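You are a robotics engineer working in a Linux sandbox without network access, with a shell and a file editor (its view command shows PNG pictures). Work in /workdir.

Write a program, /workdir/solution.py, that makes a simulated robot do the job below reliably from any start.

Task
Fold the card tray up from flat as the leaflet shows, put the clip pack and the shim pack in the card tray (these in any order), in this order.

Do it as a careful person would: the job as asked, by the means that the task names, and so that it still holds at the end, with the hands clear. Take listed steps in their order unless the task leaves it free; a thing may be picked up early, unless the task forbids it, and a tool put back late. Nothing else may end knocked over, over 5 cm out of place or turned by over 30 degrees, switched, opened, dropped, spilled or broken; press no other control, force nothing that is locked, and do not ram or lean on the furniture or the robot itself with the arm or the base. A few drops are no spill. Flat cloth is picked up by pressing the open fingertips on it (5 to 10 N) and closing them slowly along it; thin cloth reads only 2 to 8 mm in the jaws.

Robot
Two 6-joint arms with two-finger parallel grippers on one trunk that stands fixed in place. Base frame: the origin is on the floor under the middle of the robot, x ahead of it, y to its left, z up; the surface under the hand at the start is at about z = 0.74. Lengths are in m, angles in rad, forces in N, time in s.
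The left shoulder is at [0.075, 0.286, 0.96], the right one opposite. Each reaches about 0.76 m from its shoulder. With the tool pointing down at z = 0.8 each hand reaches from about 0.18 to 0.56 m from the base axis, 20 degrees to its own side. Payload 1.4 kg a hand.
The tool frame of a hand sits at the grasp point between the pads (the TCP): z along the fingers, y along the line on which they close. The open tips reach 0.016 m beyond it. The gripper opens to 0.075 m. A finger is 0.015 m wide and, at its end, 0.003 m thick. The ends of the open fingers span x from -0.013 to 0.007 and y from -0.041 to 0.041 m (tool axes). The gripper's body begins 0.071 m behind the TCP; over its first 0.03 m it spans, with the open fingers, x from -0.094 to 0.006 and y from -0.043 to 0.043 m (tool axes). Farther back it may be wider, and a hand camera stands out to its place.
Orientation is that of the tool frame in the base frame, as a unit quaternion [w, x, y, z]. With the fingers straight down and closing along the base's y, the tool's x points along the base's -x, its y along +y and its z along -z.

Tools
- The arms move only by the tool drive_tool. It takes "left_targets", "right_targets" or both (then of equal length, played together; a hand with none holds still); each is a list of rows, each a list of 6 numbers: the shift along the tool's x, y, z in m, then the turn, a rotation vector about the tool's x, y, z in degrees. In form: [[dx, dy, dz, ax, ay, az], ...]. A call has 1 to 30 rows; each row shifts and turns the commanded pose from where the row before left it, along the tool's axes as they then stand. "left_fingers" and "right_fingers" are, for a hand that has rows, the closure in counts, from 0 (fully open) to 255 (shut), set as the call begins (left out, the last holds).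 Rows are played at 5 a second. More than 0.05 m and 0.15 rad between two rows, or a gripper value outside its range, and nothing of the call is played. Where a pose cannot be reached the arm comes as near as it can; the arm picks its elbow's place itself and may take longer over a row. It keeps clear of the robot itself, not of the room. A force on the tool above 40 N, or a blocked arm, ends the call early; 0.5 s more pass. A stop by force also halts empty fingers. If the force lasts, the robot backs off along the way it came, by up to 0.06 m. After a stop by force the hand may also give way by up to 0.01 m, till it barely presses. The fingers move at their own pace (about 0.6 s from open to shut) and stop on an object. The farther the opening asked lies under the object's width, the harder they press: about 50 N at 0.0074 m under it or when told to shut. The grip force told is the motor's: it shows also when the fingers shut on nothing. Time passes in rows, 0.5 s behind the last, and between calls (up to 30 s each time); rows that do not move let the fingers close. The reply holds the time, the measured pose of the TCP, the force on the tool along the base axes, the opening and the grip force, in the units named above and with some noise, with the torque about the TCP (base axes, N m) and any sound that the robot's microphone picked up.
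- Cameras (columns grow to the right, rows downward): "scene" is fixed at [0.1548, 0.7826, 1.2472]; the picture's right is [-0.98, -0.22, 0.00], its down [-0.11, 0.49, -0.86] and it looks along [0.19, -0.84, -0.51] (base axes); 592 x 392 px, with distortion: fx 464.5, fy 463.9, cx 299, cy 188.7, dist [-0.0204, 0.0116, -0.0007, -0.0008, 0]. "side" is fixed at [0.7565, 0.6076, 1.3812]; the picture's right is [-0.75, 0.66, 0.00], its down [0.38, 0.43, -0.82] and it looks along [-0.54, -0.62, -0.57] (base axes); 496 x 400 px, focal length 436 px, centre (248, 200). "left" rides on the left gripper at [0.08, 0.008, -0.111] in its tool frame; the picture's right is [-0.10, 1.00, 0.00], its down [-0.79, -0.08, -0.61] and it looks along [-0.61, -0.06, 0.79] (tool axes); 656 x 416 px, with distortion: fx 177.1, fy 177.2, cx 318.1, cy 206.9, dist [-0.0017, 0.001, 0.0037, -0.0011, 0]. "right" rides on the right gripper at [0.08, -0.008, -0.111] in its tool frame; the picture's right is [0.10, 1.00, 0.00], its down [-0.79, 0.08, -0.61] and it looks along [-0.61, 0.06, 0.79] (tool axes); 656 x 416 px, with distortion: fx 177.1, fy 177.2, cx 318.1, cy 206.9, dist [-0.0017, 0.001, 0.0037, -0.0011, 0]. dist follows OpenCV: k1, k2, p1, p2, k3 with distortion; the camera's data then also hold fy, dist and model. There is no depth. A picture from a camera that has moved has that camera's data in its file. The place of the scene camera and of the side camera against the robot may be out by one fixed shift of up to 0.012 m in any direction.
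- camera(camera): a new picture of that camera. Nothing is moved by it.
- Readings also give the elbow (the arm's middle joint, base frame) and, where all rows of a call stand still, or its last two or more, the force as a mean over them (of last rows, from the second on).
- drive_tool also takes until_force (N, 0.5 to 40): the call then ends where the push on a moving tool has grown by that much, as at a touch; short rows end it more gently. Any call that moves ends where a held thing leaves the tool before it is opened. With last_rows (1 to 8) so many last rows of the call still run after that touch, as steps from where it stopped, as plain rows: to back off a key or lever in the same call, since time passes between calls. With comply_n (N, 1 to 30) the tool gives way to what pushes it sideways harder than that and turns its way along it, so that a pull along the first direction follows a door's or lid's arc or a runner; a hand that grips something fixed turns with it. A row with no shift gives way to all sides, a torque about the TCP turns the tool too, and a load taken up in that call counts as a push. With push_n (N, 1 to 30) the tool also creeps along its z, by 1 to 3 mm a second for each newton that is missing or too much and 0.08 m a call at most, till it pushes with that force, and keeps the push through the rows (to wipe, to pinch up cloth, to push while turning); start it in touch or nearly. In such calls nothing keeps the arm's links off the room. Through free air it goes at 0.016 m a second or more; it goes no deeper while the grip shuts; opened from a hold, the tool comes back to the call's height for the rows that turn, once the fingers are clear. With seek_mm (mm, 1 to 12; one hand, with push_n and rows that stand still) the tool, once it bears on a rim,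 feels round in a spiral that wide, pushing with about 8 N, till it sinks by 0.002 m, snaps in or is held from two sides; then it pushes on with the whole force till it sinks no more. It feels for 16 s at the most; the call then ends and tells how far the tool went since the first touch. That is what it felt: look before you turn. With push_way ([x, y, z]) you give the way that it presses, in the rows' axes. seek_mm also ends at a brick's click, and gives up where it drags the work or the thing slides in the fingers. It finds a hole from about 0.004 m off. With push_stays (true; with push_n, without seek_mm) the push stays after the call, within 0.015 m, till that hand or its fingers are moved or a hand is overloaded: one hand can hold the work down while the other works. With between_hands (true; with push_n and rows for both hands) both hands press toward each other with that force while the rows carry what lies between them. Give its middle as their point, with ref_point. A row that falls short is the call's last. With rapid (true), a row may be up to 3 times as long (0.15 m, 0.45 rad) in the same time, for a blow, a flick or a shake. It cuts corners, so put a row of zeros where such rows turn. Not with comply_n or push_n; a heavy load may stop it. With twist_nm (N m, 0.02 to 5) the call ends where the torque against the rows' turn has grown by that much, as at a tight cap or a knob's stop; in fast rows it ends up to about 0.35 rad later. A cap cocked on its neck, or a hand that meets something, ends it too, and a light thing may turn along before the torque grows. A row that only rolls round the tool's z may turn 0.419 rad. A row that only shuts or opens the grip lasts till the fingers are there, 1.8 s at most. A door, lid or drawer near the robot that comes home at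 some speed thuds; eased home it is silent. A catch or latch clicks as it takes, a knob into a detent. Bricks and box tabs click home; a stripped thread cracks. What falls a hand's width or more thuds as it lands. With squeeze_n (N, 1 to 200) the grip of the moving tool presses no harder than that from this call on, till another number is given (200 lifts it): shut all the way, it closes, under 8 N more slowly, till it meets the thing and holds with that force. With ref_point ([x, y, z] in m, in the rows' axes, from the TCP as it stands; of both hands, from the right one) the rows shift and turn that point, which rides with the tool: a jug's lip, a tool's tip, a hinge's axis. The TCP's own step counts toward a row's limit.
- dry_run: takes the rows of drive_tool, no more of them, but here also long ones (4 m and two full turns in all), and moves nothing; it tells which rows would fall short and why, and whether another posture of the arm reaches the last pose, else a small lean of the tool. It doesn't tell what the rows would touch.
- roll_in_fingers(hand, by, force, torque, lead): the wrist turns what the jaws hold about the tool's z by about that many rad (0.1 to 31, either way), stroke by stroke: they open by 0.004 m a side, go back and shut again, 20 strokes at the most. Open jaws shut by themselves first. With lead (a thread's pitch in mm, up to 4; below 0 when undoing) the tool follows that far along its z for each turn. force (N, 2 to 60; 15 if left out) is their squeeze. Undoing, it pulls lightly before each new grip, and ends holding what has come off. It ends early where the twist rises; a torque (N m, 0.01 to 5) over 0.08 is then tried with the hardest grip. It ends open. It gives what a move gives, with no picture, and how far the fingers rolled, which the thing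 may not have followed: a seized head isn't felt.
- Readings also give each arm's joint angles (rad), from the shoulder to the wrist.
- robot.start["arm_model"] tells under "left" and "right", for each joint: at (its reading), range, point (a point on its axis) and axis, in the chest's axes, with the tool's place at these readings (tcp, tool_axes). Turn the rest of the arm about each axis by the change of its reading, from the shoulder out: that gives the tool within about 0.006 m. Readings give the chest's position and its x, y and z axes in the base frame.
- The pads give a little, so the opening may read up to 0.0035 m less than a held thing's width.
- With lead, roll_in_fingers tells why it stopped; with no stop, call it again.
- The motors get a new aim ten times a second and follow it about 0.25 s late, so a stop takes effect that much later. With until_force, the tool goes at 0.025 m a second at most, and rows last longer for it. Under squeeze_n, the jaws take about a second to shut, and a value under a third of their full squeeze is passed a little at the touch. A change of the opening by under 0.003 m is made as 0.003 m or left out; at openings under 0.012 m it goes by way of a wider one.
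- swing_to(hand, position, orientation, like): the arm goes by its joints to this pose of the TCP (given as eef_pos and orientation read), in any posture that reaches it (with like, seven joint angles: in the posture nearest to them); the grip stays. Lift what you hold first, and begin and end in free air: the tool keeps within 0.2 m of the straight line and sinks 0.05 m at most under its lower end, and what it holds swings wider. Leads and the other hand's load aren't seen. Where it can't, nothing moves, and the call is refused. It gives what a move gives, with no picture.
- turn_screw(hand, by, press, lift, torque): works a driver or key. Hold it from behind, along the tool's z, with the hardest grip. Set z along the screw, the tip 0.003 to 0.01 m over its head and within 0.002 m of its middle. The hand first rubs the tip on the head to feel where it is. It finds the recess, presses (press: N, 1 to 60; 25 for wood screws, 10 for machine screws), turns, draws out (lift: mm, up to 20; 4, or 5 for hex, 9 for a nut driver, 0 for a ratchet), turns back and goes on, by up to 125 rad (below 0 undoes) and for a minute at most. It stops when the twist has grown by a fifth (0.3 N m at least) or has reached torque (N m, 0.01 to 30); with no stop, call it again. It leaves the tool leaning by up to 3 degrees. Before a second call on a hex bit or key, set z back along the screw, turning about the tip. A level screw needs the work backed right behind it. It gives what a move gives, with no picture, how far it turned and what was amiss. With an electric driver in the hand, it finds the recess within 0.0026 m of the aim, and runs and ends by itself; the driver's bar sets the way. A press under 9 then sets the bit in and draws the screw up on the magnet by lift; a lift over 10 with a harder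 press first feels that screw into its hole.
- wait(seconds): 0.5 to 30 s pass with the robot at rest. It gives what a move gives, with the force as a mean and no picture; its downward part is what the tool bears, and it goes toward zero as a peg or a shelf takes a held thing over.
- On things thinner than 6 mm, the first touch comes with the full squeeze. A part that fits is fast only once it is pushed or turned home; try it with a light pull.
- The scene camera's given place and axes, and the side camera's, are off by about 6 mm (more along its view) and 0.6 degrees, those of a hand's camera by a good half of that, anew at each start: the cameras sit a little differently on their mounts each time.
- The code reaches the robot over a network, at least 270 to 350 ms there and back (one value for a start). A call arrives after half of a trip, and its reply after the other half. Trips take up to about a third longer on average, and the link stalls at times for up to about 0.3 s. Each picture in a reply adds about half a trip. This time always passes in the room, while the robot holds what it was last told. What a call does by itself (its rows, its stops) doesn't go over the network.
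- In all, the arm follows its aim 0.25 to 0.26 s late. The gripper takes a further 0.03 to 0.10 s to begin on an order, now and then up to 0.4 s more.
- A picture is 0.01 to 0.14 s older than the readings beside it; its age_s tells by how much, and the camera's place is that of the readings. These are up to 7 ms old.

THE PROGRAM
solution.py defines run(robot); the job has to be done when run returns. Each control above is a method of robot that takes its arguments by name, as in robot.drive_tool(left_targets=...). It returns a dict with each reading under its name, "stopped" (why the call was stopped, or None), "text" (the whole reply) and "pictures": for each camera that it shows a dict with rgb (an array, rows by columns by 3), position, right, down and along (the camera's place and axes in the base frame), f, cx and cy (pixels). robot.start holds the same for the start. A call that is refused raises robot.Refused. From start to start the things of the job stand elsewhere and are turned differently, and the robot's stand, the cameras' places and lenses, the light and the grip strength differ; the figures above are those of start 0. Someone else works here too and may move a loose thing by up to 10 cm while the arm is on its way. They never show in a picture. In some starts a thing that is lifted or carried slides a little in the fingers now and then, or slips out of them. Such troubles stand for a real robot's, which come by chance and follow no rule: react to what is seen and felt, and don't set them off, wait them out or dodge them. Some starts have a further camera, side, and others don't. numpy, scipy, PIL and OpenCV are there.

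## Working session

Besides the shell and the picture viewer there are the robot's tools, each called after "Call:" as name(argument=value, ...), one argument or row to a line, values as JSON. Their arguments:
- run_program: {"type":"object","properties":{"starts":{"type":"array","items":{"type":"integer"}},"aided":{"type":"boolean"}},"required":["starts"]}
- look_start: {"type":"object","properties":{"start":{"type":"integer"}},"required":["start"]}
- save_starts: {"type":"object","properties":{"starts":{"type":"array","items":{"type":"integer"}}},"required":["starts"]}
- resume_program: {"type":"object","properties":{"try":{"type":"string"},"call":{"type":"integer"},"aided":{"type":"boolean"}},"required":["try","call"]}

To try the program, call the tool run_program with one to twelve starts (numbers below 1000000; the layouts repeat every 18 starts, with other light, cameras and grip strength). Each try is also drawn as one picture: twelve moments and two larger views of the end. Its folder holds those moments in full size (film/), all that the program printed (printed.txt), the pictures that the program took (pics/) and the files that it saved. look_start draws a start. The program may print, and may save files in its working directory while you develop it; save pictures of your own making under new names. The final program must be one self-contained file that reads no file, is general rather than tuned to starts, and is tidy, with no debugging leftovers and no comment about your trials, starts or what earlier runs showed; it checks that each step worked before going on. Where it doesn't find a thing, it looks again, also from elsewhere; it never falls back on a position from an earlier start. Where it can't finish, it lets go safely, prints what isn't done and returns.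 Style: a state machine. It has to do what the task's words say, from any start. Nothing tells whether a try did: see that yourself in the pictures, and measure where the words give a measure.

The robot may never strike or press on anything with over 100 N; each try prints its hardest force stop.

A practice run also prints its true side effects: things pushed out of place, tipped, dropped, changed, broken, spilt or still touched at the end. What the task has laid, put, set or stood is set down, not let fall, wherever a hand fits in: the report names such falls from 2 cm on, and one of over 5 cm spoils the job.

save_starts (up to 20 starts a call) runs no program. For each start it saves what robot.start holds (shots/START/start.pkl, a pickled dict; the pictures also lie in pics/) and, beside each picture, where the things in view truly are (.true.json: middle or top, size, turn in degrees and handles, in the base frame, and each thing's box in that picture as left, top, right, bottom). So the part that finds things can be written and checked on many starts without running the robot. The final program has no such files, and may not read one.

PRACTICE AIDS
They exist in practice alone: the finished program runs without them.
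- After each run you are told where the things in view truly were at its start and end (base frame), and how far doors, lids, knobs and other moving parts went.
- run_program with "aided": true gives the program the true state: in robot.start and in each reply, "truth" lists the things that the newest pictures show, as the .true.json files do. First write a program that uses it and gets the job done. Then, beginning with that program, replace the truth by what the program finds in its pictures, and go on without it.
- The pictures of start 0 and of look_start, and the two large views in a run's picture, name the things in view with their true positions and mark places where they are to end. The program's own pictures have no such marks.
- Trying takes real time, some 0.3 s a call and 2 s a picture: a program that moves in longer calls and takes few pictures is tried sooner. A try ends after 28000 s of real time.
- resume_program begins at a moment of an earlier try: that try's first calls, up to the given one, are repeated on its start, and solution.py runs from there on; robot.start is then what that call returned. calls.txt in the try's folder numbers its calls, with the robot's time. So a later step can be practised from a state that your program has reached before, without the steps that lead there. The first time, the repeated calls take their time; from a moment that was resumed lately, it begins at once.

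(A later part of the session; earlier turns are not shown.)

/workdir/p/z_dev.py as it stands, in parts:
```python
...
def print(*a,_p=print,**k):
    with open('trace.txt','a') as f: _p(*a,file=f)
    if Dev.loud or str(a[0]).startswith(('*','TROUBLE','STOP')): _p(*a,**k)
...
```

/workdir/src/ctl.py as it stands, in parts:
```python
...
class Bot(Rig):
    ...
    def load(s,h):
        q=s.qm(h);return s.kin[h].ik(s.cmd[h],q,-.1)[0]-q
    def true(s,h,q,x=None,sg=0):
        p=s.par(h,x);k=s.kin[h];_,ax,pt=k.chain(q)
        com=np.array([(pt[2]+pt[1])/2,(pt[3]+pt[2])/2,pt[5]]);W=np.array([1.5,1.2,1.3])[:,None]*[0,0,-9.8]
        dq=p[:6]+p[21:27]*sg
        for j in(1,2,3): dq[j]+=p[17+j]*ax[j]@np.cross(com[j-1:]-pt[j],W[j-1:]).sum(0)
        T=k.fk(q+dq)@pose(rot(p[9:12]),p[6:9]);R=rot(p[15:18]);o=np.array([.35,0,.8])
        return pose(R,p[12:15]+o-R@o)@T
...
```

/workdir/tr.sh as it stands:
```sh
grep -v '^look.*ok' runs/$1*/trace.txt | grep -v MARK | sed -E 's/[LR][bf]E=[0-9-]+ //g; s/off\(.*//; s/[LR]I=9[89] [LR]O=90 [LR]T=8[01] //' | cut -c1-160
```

```bash
cd /workdir && grep -v '^look.*ok' runs/072_start5/trace.txt | sed -E 's/[LR][bf]E=[0-9-]+ //g' | cut -c1-170 | head -175
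```

```text
MARK survey0 ()
look r 8 FAILED q0.96 a1.00 s153 tip (0 0 0) tray(266 202 36) off(-16 16 -0)
clip pack m65  T(105 507 740 -69 0) 11 |  tray(266 202 36) off(2 -20 2)
shim pack m12 (409 -114 747 30) T(394 -97 740 27 0) 11 |  tray(266 202 36) off(2 -20 2)
MARK park11 ('shim pack',)
MARK park12 ('shim pack',)
MARK park12 ('shim pack',)
MARK park12 ('shim pack',)
MARK park12 ('shim pack',)
MARK centre12 ()
MARK centre24 ()
MARK centre36 ()
MARK calibrate48 ()
MARK inspect78 ()
M 87 W 0 0 E 0 0 0 0 L 0 0 0 R 0 0 0 <- T W 0 0 E 0 0 0 0 L 0 0 0 R 0 0 0 tray(394 66 2) off(-9 15 2)
MARK tip_wall87 (-1,)
pinch 98 l p(-111 70 -7) e(-14 4 -5) F(1 -1 26) w59.6 |  tray(391 66 2) off(-7 14 2)
lift12 99 l p(-104 70 5) e(-8 4 -2) F(-2 -2 22) w58.8 | f=16 tray(391 67 2) off(-7 13 2)
lift22 100 l p(-99 71 10) e(-5 4 -2) F(-3 -1 20) w58.8 | f=25 tray(391 67 2) off(-7 13 2)
MARK inspect103 ()
M 112 W 4 0 E 1 0 0 0 L 0 0 0 R 0 0 0 <- T W 8 0 E 0 0 0 0 L 0 0 0 R 0 0 0 tray(394 66 2) off(-10 14 2)
MARK tip_wall112 (-1,)
pinch 123 l p(-107 71 -6) e(-10 5 -4) F(0 -3 24) w59.6 | f=8 tray(391 67 2) off(-7 14 2)
lift14 124 l p(-102 70 5) e(-5 4 -2) F(-2 -2 21) w59.4 | f=25 tray(391 67 2) off(-7 14 2)
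lift28 125 l p(-95 70 13) e(-2 4 -2) F(-3 -1 18) w58.5 | f=40 tray(391 67 2) off(-7 14 2)
lift42 126 l p(-88 69 19) e(-0 3 -1) F(-3 -1 16) w56.3 | f=56 tray(391 67 2) off(-7 14 2)
MARK inspect129 ()
M 138 W 31 0 E 0 0 0 0 L 0 0 0 R 0 0 0 <- T W 30 0 E 0 0 0 0 L 0 0 0 R 0 0 0 tray(391 67 2) off(-10 14 3)
MARK raise_wall138 (-1,)
beside 149 l p(-99 58 7) e(2 -0 1) F(0 -0 3) w74.5 | f=29 tray(391 67 2) off(-11 14 3)
up31 150 l p(-82 56 9) e(2 -2 3) F(-6 3 0) w74.8 | f=30 tray(391 67 2) off(-11 14 3)
up50 151 l p(-68 56 27) e(2 -2 2) F(-2 -0 -5) w74.8 | f=50 tray(391 67 2) off(-11 14 3)
up70 152 l p(-66 56 32) e(-3 -2 2) F(-7 2 0) w58.0 | f=64 tray(391 67 2) off(-11 14 3)
up90 153 l p(-43 55 37) e(11 -3 2) F(-8 2 1) w40.3 | f=96 tray(391 67 2) off(-11 14 3)
up115 154 l p(-20 57 29) e(9 -2 -8) F(-11 2 1) w40.6 | f=125 tray(391 67 2) off(-11 14 3)
up150 155 l p(-13 57 27) e(-5 -1 2) F(0 -1 10) w40.3 | f=138 tray(391 67 2) off(-11 14 3)
MARK inspect161 ()
M 170 W 82 0 E 0 0 0 0 L 0 0 0 R 0 0 0 <- T W 80 0 E -1 -1 0 0 L 0 0 0 R 0 0 0 tray(391 67 2) off(-10 14 3)
MARK tip_wall170 (1,)
STOP 179 stopped in row 3 (left hand): the force on the tool passed its limit at 40 N (the readings are from after the 
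TROUBLE tip wall: stopped in row 3 (left hand): the force on the tool passed its limit at 40 N (the readings are from after the stop); the commanded pose is now the measu
MARK recover179 ()
MARK inspect185 ()
M 195 W 82 0 E 0 0 0 0 L 0 0 0 R 0 0 0 <- T W 80 -0 E -1 -1 0 0 L 0 0 0 R 0 0 0 tray(390 67 3) off(-10 13 2)
MARK tip_wall195 (1,)
pinch 206 l p(98 67 -10) e(1 1 -8) F(2 -1 24) w53.2 | f=80 tray(388 67 3) off(-8 13 2)
lift12 207 l p(93 67 0) e(-1 1 -5) F(5 -2 17) w53.2 | b=14 f=80 tray(388 67 3) off(-8 13 2)
lift22 208 l p(75 68 -4) e(-17 2 -13) F(4 -3 14) w14.0 | f=80 tray(389 68 3) off(-9 12 2)
MARK inspect210 ()
M 219 W 81 0 E 0 0 0 0 L 0 0 0 R 0 0 0 <- T W 80 0 E -1 -1 0 0 L 0 0 0 R 0 0 0 tray(374 66 6) off(-10 13 2)
MARK centre219 ()
MARK inspect232 ()
M 241 W 81 0 E 0 0 0 0 L 0 0 0 R 0 0 0 <- T W 80 0 E -1 -1 0 0 L 0 0 0 R 0 0 0 tray(394 53 2) off(-9 13 3)
MARK tip_wall241 (1,)
pinch 252 l p(97 68 -11) e(-0 2 -8) F(1 -2 25) w54.9 | f=80 tray(393 53 3) off(-8 13 2)
lift12 253 l p(93 68 -0) e(-2 2 -6) F(7 -2 18) w54.9 | b=14 f=80 tray(393 53 3) off(-8 13 2)
lift22 254 l p(68 71 -4) e(-25 5 -14) F(2 -2 17) w5.3 | f=80 tray(391 54 3) TILT1 off(-6 12 2)
MARK inspect256 ()
M 265 W 81 0 E 0 0 0 0 L 0 0 0 R 0 0 0 <- T W 80 2 E -1 -1 0 0 L 0 0 0 R 1 0 0 tray(377 53 6) off(-8 13 3)
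MARK centre265 ()
MARK inspect278 ()
M 287 W 81 0 E 0 0 2 1 L 0 0 0 R 0 0 0 <- T W 80 2 E -1 -1 0 0 L 0 0 0 R 0 0 0 tray(398 49 2) off(-8 13 2)
MARK tip_wall287 (1,)
pinch 298 l p(97 65 -11) e(0 -1 -8) F(0 -2 22) w57.7 | b=2 f=80 tray(398 49 2) off(-7 13 2)
lift12 299 l p(93 66 -1) e(-3 0 -7) F(6 -2 20) w57.7 | b=16 f=80 tray(398 49 2) off(-7 13 2)
lift22 300 l p(90 66 4) e(-4 0 -7) F(6 -3 17) w57.4 | b=25 f=80 tray(398 49 2) off(-7 13 2)
MARK inspect303 ()
M 312 W 81 5 E 0 0 0 0 L 0 0 0 R 0 0 0 <- T W 79 8 E -1 -1 0 0 L 0 0 0 R 0 0 0 tray(392 49 3) off(-8 13 2)
MARK tip_wall312 (1,)
pinch 323 l p(96 65 -10) e(-1 -1 -7) F(2 -2 22) w60.5 | b=8 f=79 tray(393 49 3) off(-9 13 2)
lift14 324 l p(92 66 -0) e(-4 0 -7) F(5 -3 19) w59.6 | b=23 f=79 tray(393 49 3) off(-9 13 2)
lift28 325 l p(89 66 7) e(-5 -0 -7) F(6 -2 15) w58.8 | b=37 f=79 tray(393 49 3) off(-9 13 2)
lift42 326 l p(86 65 14) e(-3 -1 -6) F(2 1 17) w58.2 | b=50 f=79 tray(393 49 3) off(-9 13 2)
MARK inspect329 ()
M 338 W 81 24 E 0 0 0 0 L 0 0 0 R 0 0 0 <- T W 79 26 E -1 -1 0 0 L 0 0 0 R 0 0 0 tray(392 49 3) off(-8 13 2)
MARK raise_wall338 (1,)
beside 349 l p(107 57 4) e(2 -1 2) F(-1 1 2) w74.8 | b=26 f=79 tray(392 49 3) off(-8 11 2)
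up24 350 l p(84 61 1) e(-2 2 -2) F(7 -1 -1) w75.0 | b=27 f=79 tray(392 49 3) off(-8 11 2)
up35 351 l p(79 61 10) e(-2 3 -3) F(7 -1 -3) w75.0 | b=36 f=79 tray(392 49 3) off(-8 11 2)
up50 352 l p(70 61 22) e(-0 3 -3) F(8 -2 -3) w75.0 | b=49 f=79 tray(392 49 3) off(-8 11 2)
up70 353 l p(67 61 29) e(4 2 -1) F(8 -1 -3) w58.2 | b=64 f=79 tray(392 49 3) off(-8 11 2)
up90 354 l p(52 60 34) e(-2 2 -1) F(7 -1 0) w40.6 | b=90 f=79 tray(392 49 3) off(-8 11 2)
up115 355 l p(7 64 23) e(-21 5 -15) F(7 -1 0) w40.6 | b=134 f=79 tray(386 52 6) off(-2 8 -1)
up150 356 l p(3 63 23) e(-5 5 -2) F(2 1 12) w40.6 | b=139 f=79 tray(385 52 7) off(-1 8 -2)
MARK inspect362 ()
M 371 W 81 83 E 0 0 0 0 L 0 0 0 R 0 0 0 <- T W 79 82 E -1 -1 -1 -1 L 0 0 0 R 0 0 0 tray(385 52 7) off(-7 12 2)
MARK centre371 ()
MARK inspect384 ()
M 393 W 81 83 E 0 0 0 0 L 0 0 0 R 0 0 0 <- T W 79 82 E -1 -1 -1 -1 L 0 0 0 R 0 0 0 tray(394 49 3) off(-8 12 2)
MARK fold_ears393 (1,)
swept 403 l p(67 68 27) e(-4 1 0) F(-5 2 1) w75.0 | b=77 f=79 tray(394 49 3) off(-8 12 2)
ear 404 l p(59 69 22) e(-4 2 -5) F(4 0 0) w35.3 | b=81 f=79 tray(394 49 3) off(-8 12 2)
swept 410 l p(-68 68 25) e(3 1 -1) F(-2 2 2) w75.0 | b=76 f=77 tray(394 49 3) off(-8 12 2)
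ear 411 l p(-55 65 27) e(8 -2 1) F(-2 1 2) w43.4 | b=76 f=81 tray(394 49 3) off(-8 12 2)
MARK inspect416 ()
M 425 W 77 77 E 76 0 78 0 L 0 0 0 R 0 0 0 <- T W 75 76 E 75 -1 76 -1 L 0 0 0 R 0 0 0 tray(394 49 3) off(-8 12 2)
MARK fold_ears425 (-1,)
swept 435 r p(58 -74 23) e(-13 -7 -3) F(-5 -2 1) w75.0 | b=79 f=75 tray(394 49 3) off(-8 12 2)
ear 436 r p(58 -71 21) e(-5 -4 -6) F(6 1 -0) w39.5 | b=80 f=75 tray(394 49 3) off(-8 12 2)
swept 442 r p(-72 -73 25) e(-2 -6 -1) F(-3 -3 2) w74.5 | b=78 f=77 tray(394 49 3) off(-8 12 2)
ear 443 r p(-62 -71 25) e(1 -4 -2) F(-2 -0 1) w42.8 | b=78 f=74 tray(394 49 3) off(-8 12 2)
MARK inspect448 ()
M 457 W 78 81 E 76 77 77 76 L 0 0 0 R 0 0 0 <- T W 76 78 E 75 76 76 74 L 0 0 0 R 0 0 0 tray(394 49 3) off(-9 12 2)
MARK lift_flap457 (1,)
pinch 471 l p(-7 201 -8) e(-1 4 -5) F(3 -1 21) w70.0 | b=78 f=76 tray(394 49 3) off(-9 13 2)
lift 474 l p(-5 201 9) e(1 6 -4) F(-2 4 18) w62.7 | LI=23 LT=8 b=78 f=76 tray(394 49 3) off(-9 13 2)
  ! 478 the left forearm leant on something, up to 6 N
STOP 479 stopped in row 4 (left hand): the arm was blocked; the commanded pose is now the measured one
  ! 479 the left forearm leant on something, up to 28 N
TROUBLE lift flap: stopped in row 4 (left hand): the arm was blocked; the commanded pose is now the measured one
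MARK recover479 ()
  ! 483 heard: thud
MARK inspect485 ()
M 495 W 77 81 E 76 77 77 75 L 0 3 4 R 0 0 0 <- T W 76 78 E 75 76 76 74 L 0 0 8 R 0 0 0 tray(394 47 3) off(-9 13 2)
MARK lift_flap495 (1,)
pinch 509 l p(-8 205 -7) e(-2 7 -4) F(2 0 21) w63.3 | LI=8 b=78 f=76 tray(394 47 3) off(-8 13 2)
lift 512 l p(-6 205 9) e(-0 4 -4) F(-1 3 19) w57.1 | LI=35 LT=2 b=78 f=76 tray(394 47 3) off(-8 13 2)
STOP 517 stopped in row 6 (left hand): the arm was blocked; the commanded pose is now the measured one
  ! 517 the left forearm leant on something, up to 21 N
TROUBLE lift flap: stopped in row 6 (left hand): the arm was blocked; the commanded pose is now the measured one
MARK recover517 ()
MARK inspect523 ()
M 533 W 77 80 E 76 77 77 76 L 0 3 11 R 0 0 0 <- T W 76 78 E 75 76 76 74 L 0 -0 16 R 0 0 0 tray(396 41 3) off(-9 13 2)
MARK lift_flap533 (1,)
pinch 547 l p(-10 202 -7) e(-4 5 -4) F(3 -0 20) w64.1 | LI=16 b=78 f=76 tray(396 41 3) off(-9 13 2)
lift 550 l p(-8 203 8) e(-2 6 -4) F(-2 5 18) w56.0 | LI=45 b=78 f=76 tray(396 41 3) off(-9 13 2)
p0 557 l p(-2 200 17) e(4 9 -0) F(4 6 4) w50.1 | LI=22 b=78 f=75 tray(396 41 3) off(-9 13 2)
p1 558 l p(-4 134 111) e(2 7 -5) F(3 3 -2) w50.1 | LI=37 LO=46 LT=8 b=78 f=75 tray(396 41 3) off(-9 13 2)
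MARK inspect562 ()
M 571 W 76 80 E 77 77 78 76 L 20 10 9 R 0 0 0 <- T W 75 78 E 75 76 76 74 L 19 1 23 R 0 0 0 tray(396 41 3) off(-9 14 2)
MARK roll_end571 (1,)
roll 581 l p(-8 192 40) e(-2 4 -4) F(3 2 -2) w30.0 | LI=29 LO=28 LT=4 b=78 f=75 tray(396 41 3) off(-9 13 2)
roll 582 l p(-7 161 63) e(-1 4 -4) F(5 3 -2) w30.0 | LI=30 LO=53 LT=5 b=77 f=74 tray(396 41 3) off(-9 13 2)
roll 583 l p(-6 118 79) e(0 -4 3) F(5 1 -2) w30.0 | LI=30 LO=80 LT=5 b=76 f=74 tray(396 41 3) off(-9 13 2)
roll 584 l p(-6 101 78) e(0 -5 3) F(3 2 -1) w30.0 | LI=30 LO=90 LT=5 b=76 f=74 tray(396 41 3) off(-9 13 2)
roll 585 l p(-7 92 69) e(-1 -8 0) F(-0 2 1) w36.1 | LI=47 LO=92 LT=14 b=76 f=74 tray(396 41 3) off(-9 13 2)
roll 586 l p(-7 95 61) e(-1 -4 -3) F(1 -1 1) w40.3 | LI=67 LO=91 LT=14 b=76 f=74 tray(396 41 3) off(-9 13 2)
roll 587 l p(-6 86 63) e(0 -1 -4) F(-1 2 -1) w60.2 | LI=64 LO=92 LT=12 b=76 f=74 tray(396 41 3) off(-9 13 2)
r1 587 l p(-6 86 63) e(0 -1 -4) F(-1 2 -1) w60.2 | LI=64 LO=92 LT=12 b=76 f=74 tray(396 41 3) off(-9 13 2)
grip 594 r p(-62 -61 24) e(4 1 0) F(-4 -1 -0) w2.0 | LI=67 LO=90 LT=11 b=76 f=92 tray(400 36 3) TILT1 off(-12 16 3)
grip 601 r p(64 -63 20) e(-3 -1 -4) F(7 2 -0) w2.0 | LI=64 LO=90 LT=10 b=89 f=83 tray(401 34 2) off(-5 12 3)
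MARK grippedleft (1,)
roll 603 l p(-8 80 53) e(-2 -4 -4) F(-5 5 2) w60.2 | LI=86 LO=90 LT=12 b=89 f=82 tray(401 34 2) off(-5 12 3)
roll 604 l p(-6 81 41) e(-0 -3 -4) F(-3 5 3) w57.4 | LI=103 LO=90 LT=12 b=89 f=82 tray(401 34 2) off(-5 12 3)
roll 605 l p(-6 86 22) e(-0 -2 -9) F(1 -1 4) w49.6 | LI=121 LO=90 LT=10 b=89 f=82 tray(401 33 3) off(-5 13 2)
roll 606 l p(-7 92 18) e(-1 -1 -6) F(1 -1 5) w35.0 | LI=132 LO=90 LT=16 b=89 f=82 tray(401 33 3) off(-5 13 2)
r2 606 l p(-7 92 18) e(-1 -1 -6) F(1 -1 5) w35.0 | LI=132 LO=90 LT=16 b=89 f=82 tray(401 33 3) off(-5 13 2)
shut 607 l p(-6 105 15) e(-0 1 -4) F(5 -4 4) w8.1 | LI=122 LO=90 LT=57 b=89 f=83 tray(401 33 3) off(-5 13 2)
slide 609 l p(-7 105 13) e(-1 -1 -3) F(0 -2 10) w9.0 | LI=120 LO=90 LT=60 b=89 f=83 tray(401 33 2) off(-5 13 3)
slide 610 l p(-8 105 4) e(-2 -0 -8) F(-1 -2 10) w9.2 | LI=120 LO=90 LT=60 b=89 f=83 tray(401 33 2) off(-5 13 3)
slide 611 l p(-8 105 -2) e(-2 -0 -11) F(0 -2 8) w9.2 | LI=119 LO=90 LT=60 b=89 f=83 tray(401 33 2) off(-5 13 3)
shut 612 l p(-10 110 3) e(-4 6 -16) F(-1 -0 -5) w8.4 | LI=119 LO=90 LT=61 b=89 f=83 tray(400 35 2) TILT1 off(-4 11 3)
slide 614 l p(-9 109 -2) e(-3 3 -18) F(-0 -3 6) w9.0 | LI=119 LO=90 LT=61 b=89 f=83 tray(400 35 2) off(-4 11 3)
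slide 615 l p(-9 108 -3) e(-3 3 -15) F(-2 -1 12) w9.0 | LI=119 LO=90 LT=61 b=89 f=83 tray(400 35 2) off(-4 11 3)
slide 616 l p(-9 108 -3) e(-3 3 -12) F(-1 -1 14) w9.0 | LI=119 LO=90 LT=61 b=89 f=83 tray(400 35 2) off(-4 11 3)
MARK inspect622 ()
look l 631 FAILED q0.66 a0.75 s2 tip (-0 0 0) tray(400 36 2) off(-9 12 3)
M 631 W 84 85 E 49 76 55 75 L 54 34 68 R 0 0 0 <- T W 81 82 E 80 76 81 74 L 51 35 71 R 1 0 0 tray(400 36 2) off(-9 12 3)
MARK roll_end631 (1,)
roll 641 l p(-6 188 41) e(-0 1 -3) F(5 2 -2) w30.2 | LI=71 LO=51 LT=35 b=82 f=81 tray(400 36 2) off(-9 12 3)
roll 642 l p(-7 154 67) e(-1 -2 0) F(3 2 -2) w30.2 | LI=71 LO=51 LT=35 b=82 f=81 tray(400 36 2) off(-9 12 3)
roll 643 l p(-7 116 79) e(-1 -6 3) F(4 1 -2) w30.2 | LI=71 LO=51 LT=35 b=82 f=81 tray(400 36 2) off(-9 12 3)
roll 644 l p(-7 99 78) e(-1 -7 4) F(2 1 -1) w30.2 | LI=75 LO=61 LT=36 b=81 f=79 tray(400 36 2) off(-9 12 3)
roll 645 l p(-7 87 77) e(-1 -13 8) F(-0 1 4) w35.8 | LI=74 LO=69 LT=36 b=80 f=80 tray(400 36 2) off(-9 12 3)
roll 646 l p(-7 87 73) e(-1 -12 9) F(-1 0 7) w39.5 | LI=75 LO=66 LT=37 b=80 f=80 tray(400 36 2) off(-9 12 3)
roll 647 l p(-7 79 78) e(-1 -8 11) F(-5 3 3) w60.2 | LI=75 LO=64 LT=37 b=81 f=80 tray(400 36 2) off(-9 12 3)
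r1 647 l p(-7 79 78) e(-1 -8 11) F(-5 3 3) w60.2 | LI=75 LO=64 LT=37 b=81 f=80 tray(400 36 2) off(-9 12 3)
grip 654 r p(-64 -61 24) e(2 1 0) F(-4 -2 -1) w2.2 | LI=75 LO=64 LT=37 b=81 f=92 tray(401 35 2) TILT1 off(-9 15 3)
grip 661 r p(67 -61 24) e(-0 1 -0) F(7 1 0) w2.2 | LI=75 LO=62 LT=37 b=88 f=81 tray(404 35 2) off(-8 11 3)
MARK grippedleft (1,)
roll 663 l p(-10 69 68) e(-4 -15 11) F(-5 2 8) w60.2 | LI=75 LO=72 LT=37 b=89 f=82 tray(404 36 2) off(-8 10 3)
roll 664 l p(-9 66 61) e(-3 -19 16) F(-4 4 13) w57.1 | LI=75 LO=76 LT=37 b=89 f=83 tray(404 36 2) off(-8 10 3)
roll 665 l p(-9 65 58) e(-3 -22 27) F(0 -4 21) w48.7 | LI=74 LO=81 LT=38 b=89 f=86 tray(404 36 2) off(-8 10 3)
roll 666 l p(-9 64 54) e(-3 -29 30) F(-2 -5 23) w36.1 | LI=74 LO=89 LT=38 b=89 f=92 tray(404 36 2) off(-8 10 3)
r2 666 l p(-9 64 54) e(-3 -29 30) F(-2 -5 23) w36.1 | LI=74 LO=89 LT=38 b=89 f=92 tray(404 36 2) off(-8 10 3)
```

```bash
cd /workdir && ls runs/072_start5 runs/072_start5/film | head -40; grep -E '  !|STOP|TROUBLE' runs/072_start*/trace.txt | cut -c1-170 | grep -v 'nothing bears'; cat runs/072_start5/printed.txt | tail -20
```

```text
runs/072_start5:
calls.txt
film
film.png
log.pkl
pics
printed.txt
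solution.py
states.pkl
trace.txt

runs/072_start5/film:
00_0s.png
01_54s.png
02_103s.png
03_170s.png
04_269s.png
05_417s.png
06_645s.png
07_804s.png
08_993s.png
09_1223s.png
10_1507s.png
11_1836s.png
runs/072_start1/trace.txt:  ! 390 heard: click, click
runs/072_start1/trace.txt:TROUBLE roll end: the tray has moved
runs/072_start1/trace.txt:TROUBLE roll end: the tray has moved
runs/072_start1/trace.txt:STOP 916 stopped in row 6 (right hand): the force on the tool passed its limit at 40 N (the readings are from after the
runs/072_start1/trace.txt:TROUBLE lift flap: stopped in row 6 (right hand): the force on the tool passed its limit at 40 N (the readings are from after the stop); the com
runs/072_start1/trace.txt:STOP 1016 stopped in row 6 (right hand): the force on the tool passed its limit at 40 N (the readings are from after the
runs/072_start1/trace.txt:TROUBLE lift flap: stopped in row 6 (right hand): the force on the tool passed its limit at 40 N (the readings are from after the stop); the com
runs/072_start1/trace.txt:STOP 1043 stopped in row 6 (right hand): the force on the tool passed its limit at 40 N (the readings are from after the
runs/072_start1/trace.txt:TROUBLE lift flap: stopped in row 6 (right hand): the force on the tool passed its limit at 40 N (the readings are from after the stop); the com
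runs/072_start13/trace.txt:  ! 382 heard: click, click
runs/072_start13/trace.txt:  ! 474 heard: click, click
runs/072_start3/trace.txt:  ! 479 heard: click, click
runs/072_start3/trace.txt:  ! 570 heard: click, click
runs/072_start5/trace.txt:STOP 179 stopped in row 3 (left hand): the force on the tool passed its limit at 40 N (the readings are from after the 
runs/072_start5/trace.txt:TROUBLE tip wall: stopped in row 3 (left hand): the force on the tool passed its limit at 40 N (the readings are from after the stop); the comma
runs/072_start5/trace.txt:  ! 478 the left forearm leant on something, up to 6 N
runs/072_start5/trace.txt:STOP 479 stopped in row 4 (left hand): the arm was blocked; the commanded pose is now the measured one
runs/072_start5/trace.txt:  ! 479 the left forearm leant on something, up to 28 N
runs/072_start5/trace.txt:TROUBLE lift flap: stopped in row 4 (left hand): the arm was blocked; the commanded pose is now the measured one
runs/072_start5/trace.txt:  ! 483 heard: thud
runs/072_start5/trace.txt:STOP 517 stopped in row 6 (left hand): the arm was blocked; the commanded pose is now the measured one
runs/072_start5/trace.txt:  ! 517 the left forearm leant on something, up to 21 N
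runs/072_start5/trace.txt:TROUBLE lift flap: stopped in row 6 (left hand): the arm was blocked; the commanded pose is now the measured one
runs/072_start5/trace.txt:  ! 760 the left forearm leant on something, up to 9 N
runs/072_start5/trace.txt:STOP 796 stopped in row 3 (left hand): the arm was blocked; the commanded pose is now the measured one
runs/072_start5/trace.txt:TROUBLE roll end: stopped in row 3 (left hand): the arm was blocked; the commanded pose is now the measured one
STOP 179 stopped in row 3 (left hand): the force on the tool passed its limit at 40 N (the readings are from after the 
TROUBLE tip wall: stopped in row 3 (left hand): the force on the tool passed its limit at 40 N (the readings are from after the stop); the commanded pose is now the measured one
STOP 479 stopped in row 4 (left hand): the arm was blocked; the commanded pose is now the measured one
TROUBLE lift flap: stopped in row 4 (left hand): the arm was blocked; the commanded pose is now the measured one
STOP 517 stopped in row 6 (left hand): the arm was blocked; the commanded pose is now the measured one
TROUBLE lift flap: stopped in row 6 (left hand): the arm was blocked; the commanded pose is now the measured one
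STOP 796 stopped in row 3 (left hand): the arm was blocked; the commanded pose is now the measured one
TROUBLE roll end: stopped in row 3 (left hand): the arm was blocked; the commanded pose is now the measured one
* Not done: the tray is not folded; the clip pack is not in the tray; the shim pack is not in the tray.
```

```bash
cd /workdir && ls shots/5 shots/5/pics; python3 -c "
import json
for n in ('scene','left'):
  import glob
  f=glob.glob('shots/5/pics/*%s.true.json'%n)[0]
  for t in json.load(open(f)) if isinstance(json.load(open(f)),list) else json.load(open(f))['things']:
    if 'now' not in t: print(n,t)
"
```

```text
shots/5:
pics
start.pkl

shots/5/pics:
000_left.json
000_left.png
000_left.true.json
000_right.json
000_right.png
000_right.true.json
000_scene.json
000_scene.png
000_scene.true.json
000_side.json
000_side.png
000_side.true.json
scene {'name': 'card tray', 'centre': [0.266, 0.202, 0.741], 'size': [0.216, 0.133, 0.003], 'yaw': -54.0, 'tilt': 0, 'foot_top_z': [0.74, 0.743], 'box': [241, 130, 302, 193]}
scene {'name': 'clip pack', 'centre': [0.105, 0.507, 0.753], 'size': [0.052, 0.085, 0.026], 'yaw': -159.0, 'tilt': 0, 'foot_top_z': [0.74, 0.766], 'box': [183, 82, 210, 104]}
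scene {'name': 'card tray inside', 'top': [0.27, 0.204, 0.743], 'size': [0.172, 0.106], 'yaw': -54.0}
scene {'name': 'shim pack', 'centre': [0.394, -0.097, 0.751], 'size': [0.055, 0.075, 0.022], 'yaw': -63.0, 'tilt': 0, 'foot_top_z': [0.74, 0.762], 'box': [339, 221, 369, 251]}
left {'name': 'card tray', 'centre': [0.266, 0.202, 0.741], 'size': [0.216, 0.133, 0.003], 'yaw': -54.0, 'tilt': 0, 'foot_top_z': [0.74, 0.743], 'box': [160, 187, 246, 228]}
left {'name': 'clip pack', 'centre': [0.105, 0.507, 0.753], 'size': [0.052, 0.085, 0.026], 'yaw': -159.0, 'tilt': 0, 'foot_top_z': [0.74, 0.766], 'box': [284, 109, 338, 157]}
left {'name': 'card tray inside', 'top': [0.27, 0.204, 0.743], 'size': [0.172, 0.106], 'yaw': -54.0}
left {'name': 'shim pack', 'centre': [0.394, -0.097, 0.751], 'size': [0.055, 0.075, 0.022], 'yaw': -63.0, 'tilt': 0, 'foot_top_z': [0.74, 0.762], 'box': [113, 216, 150, 241]}
```

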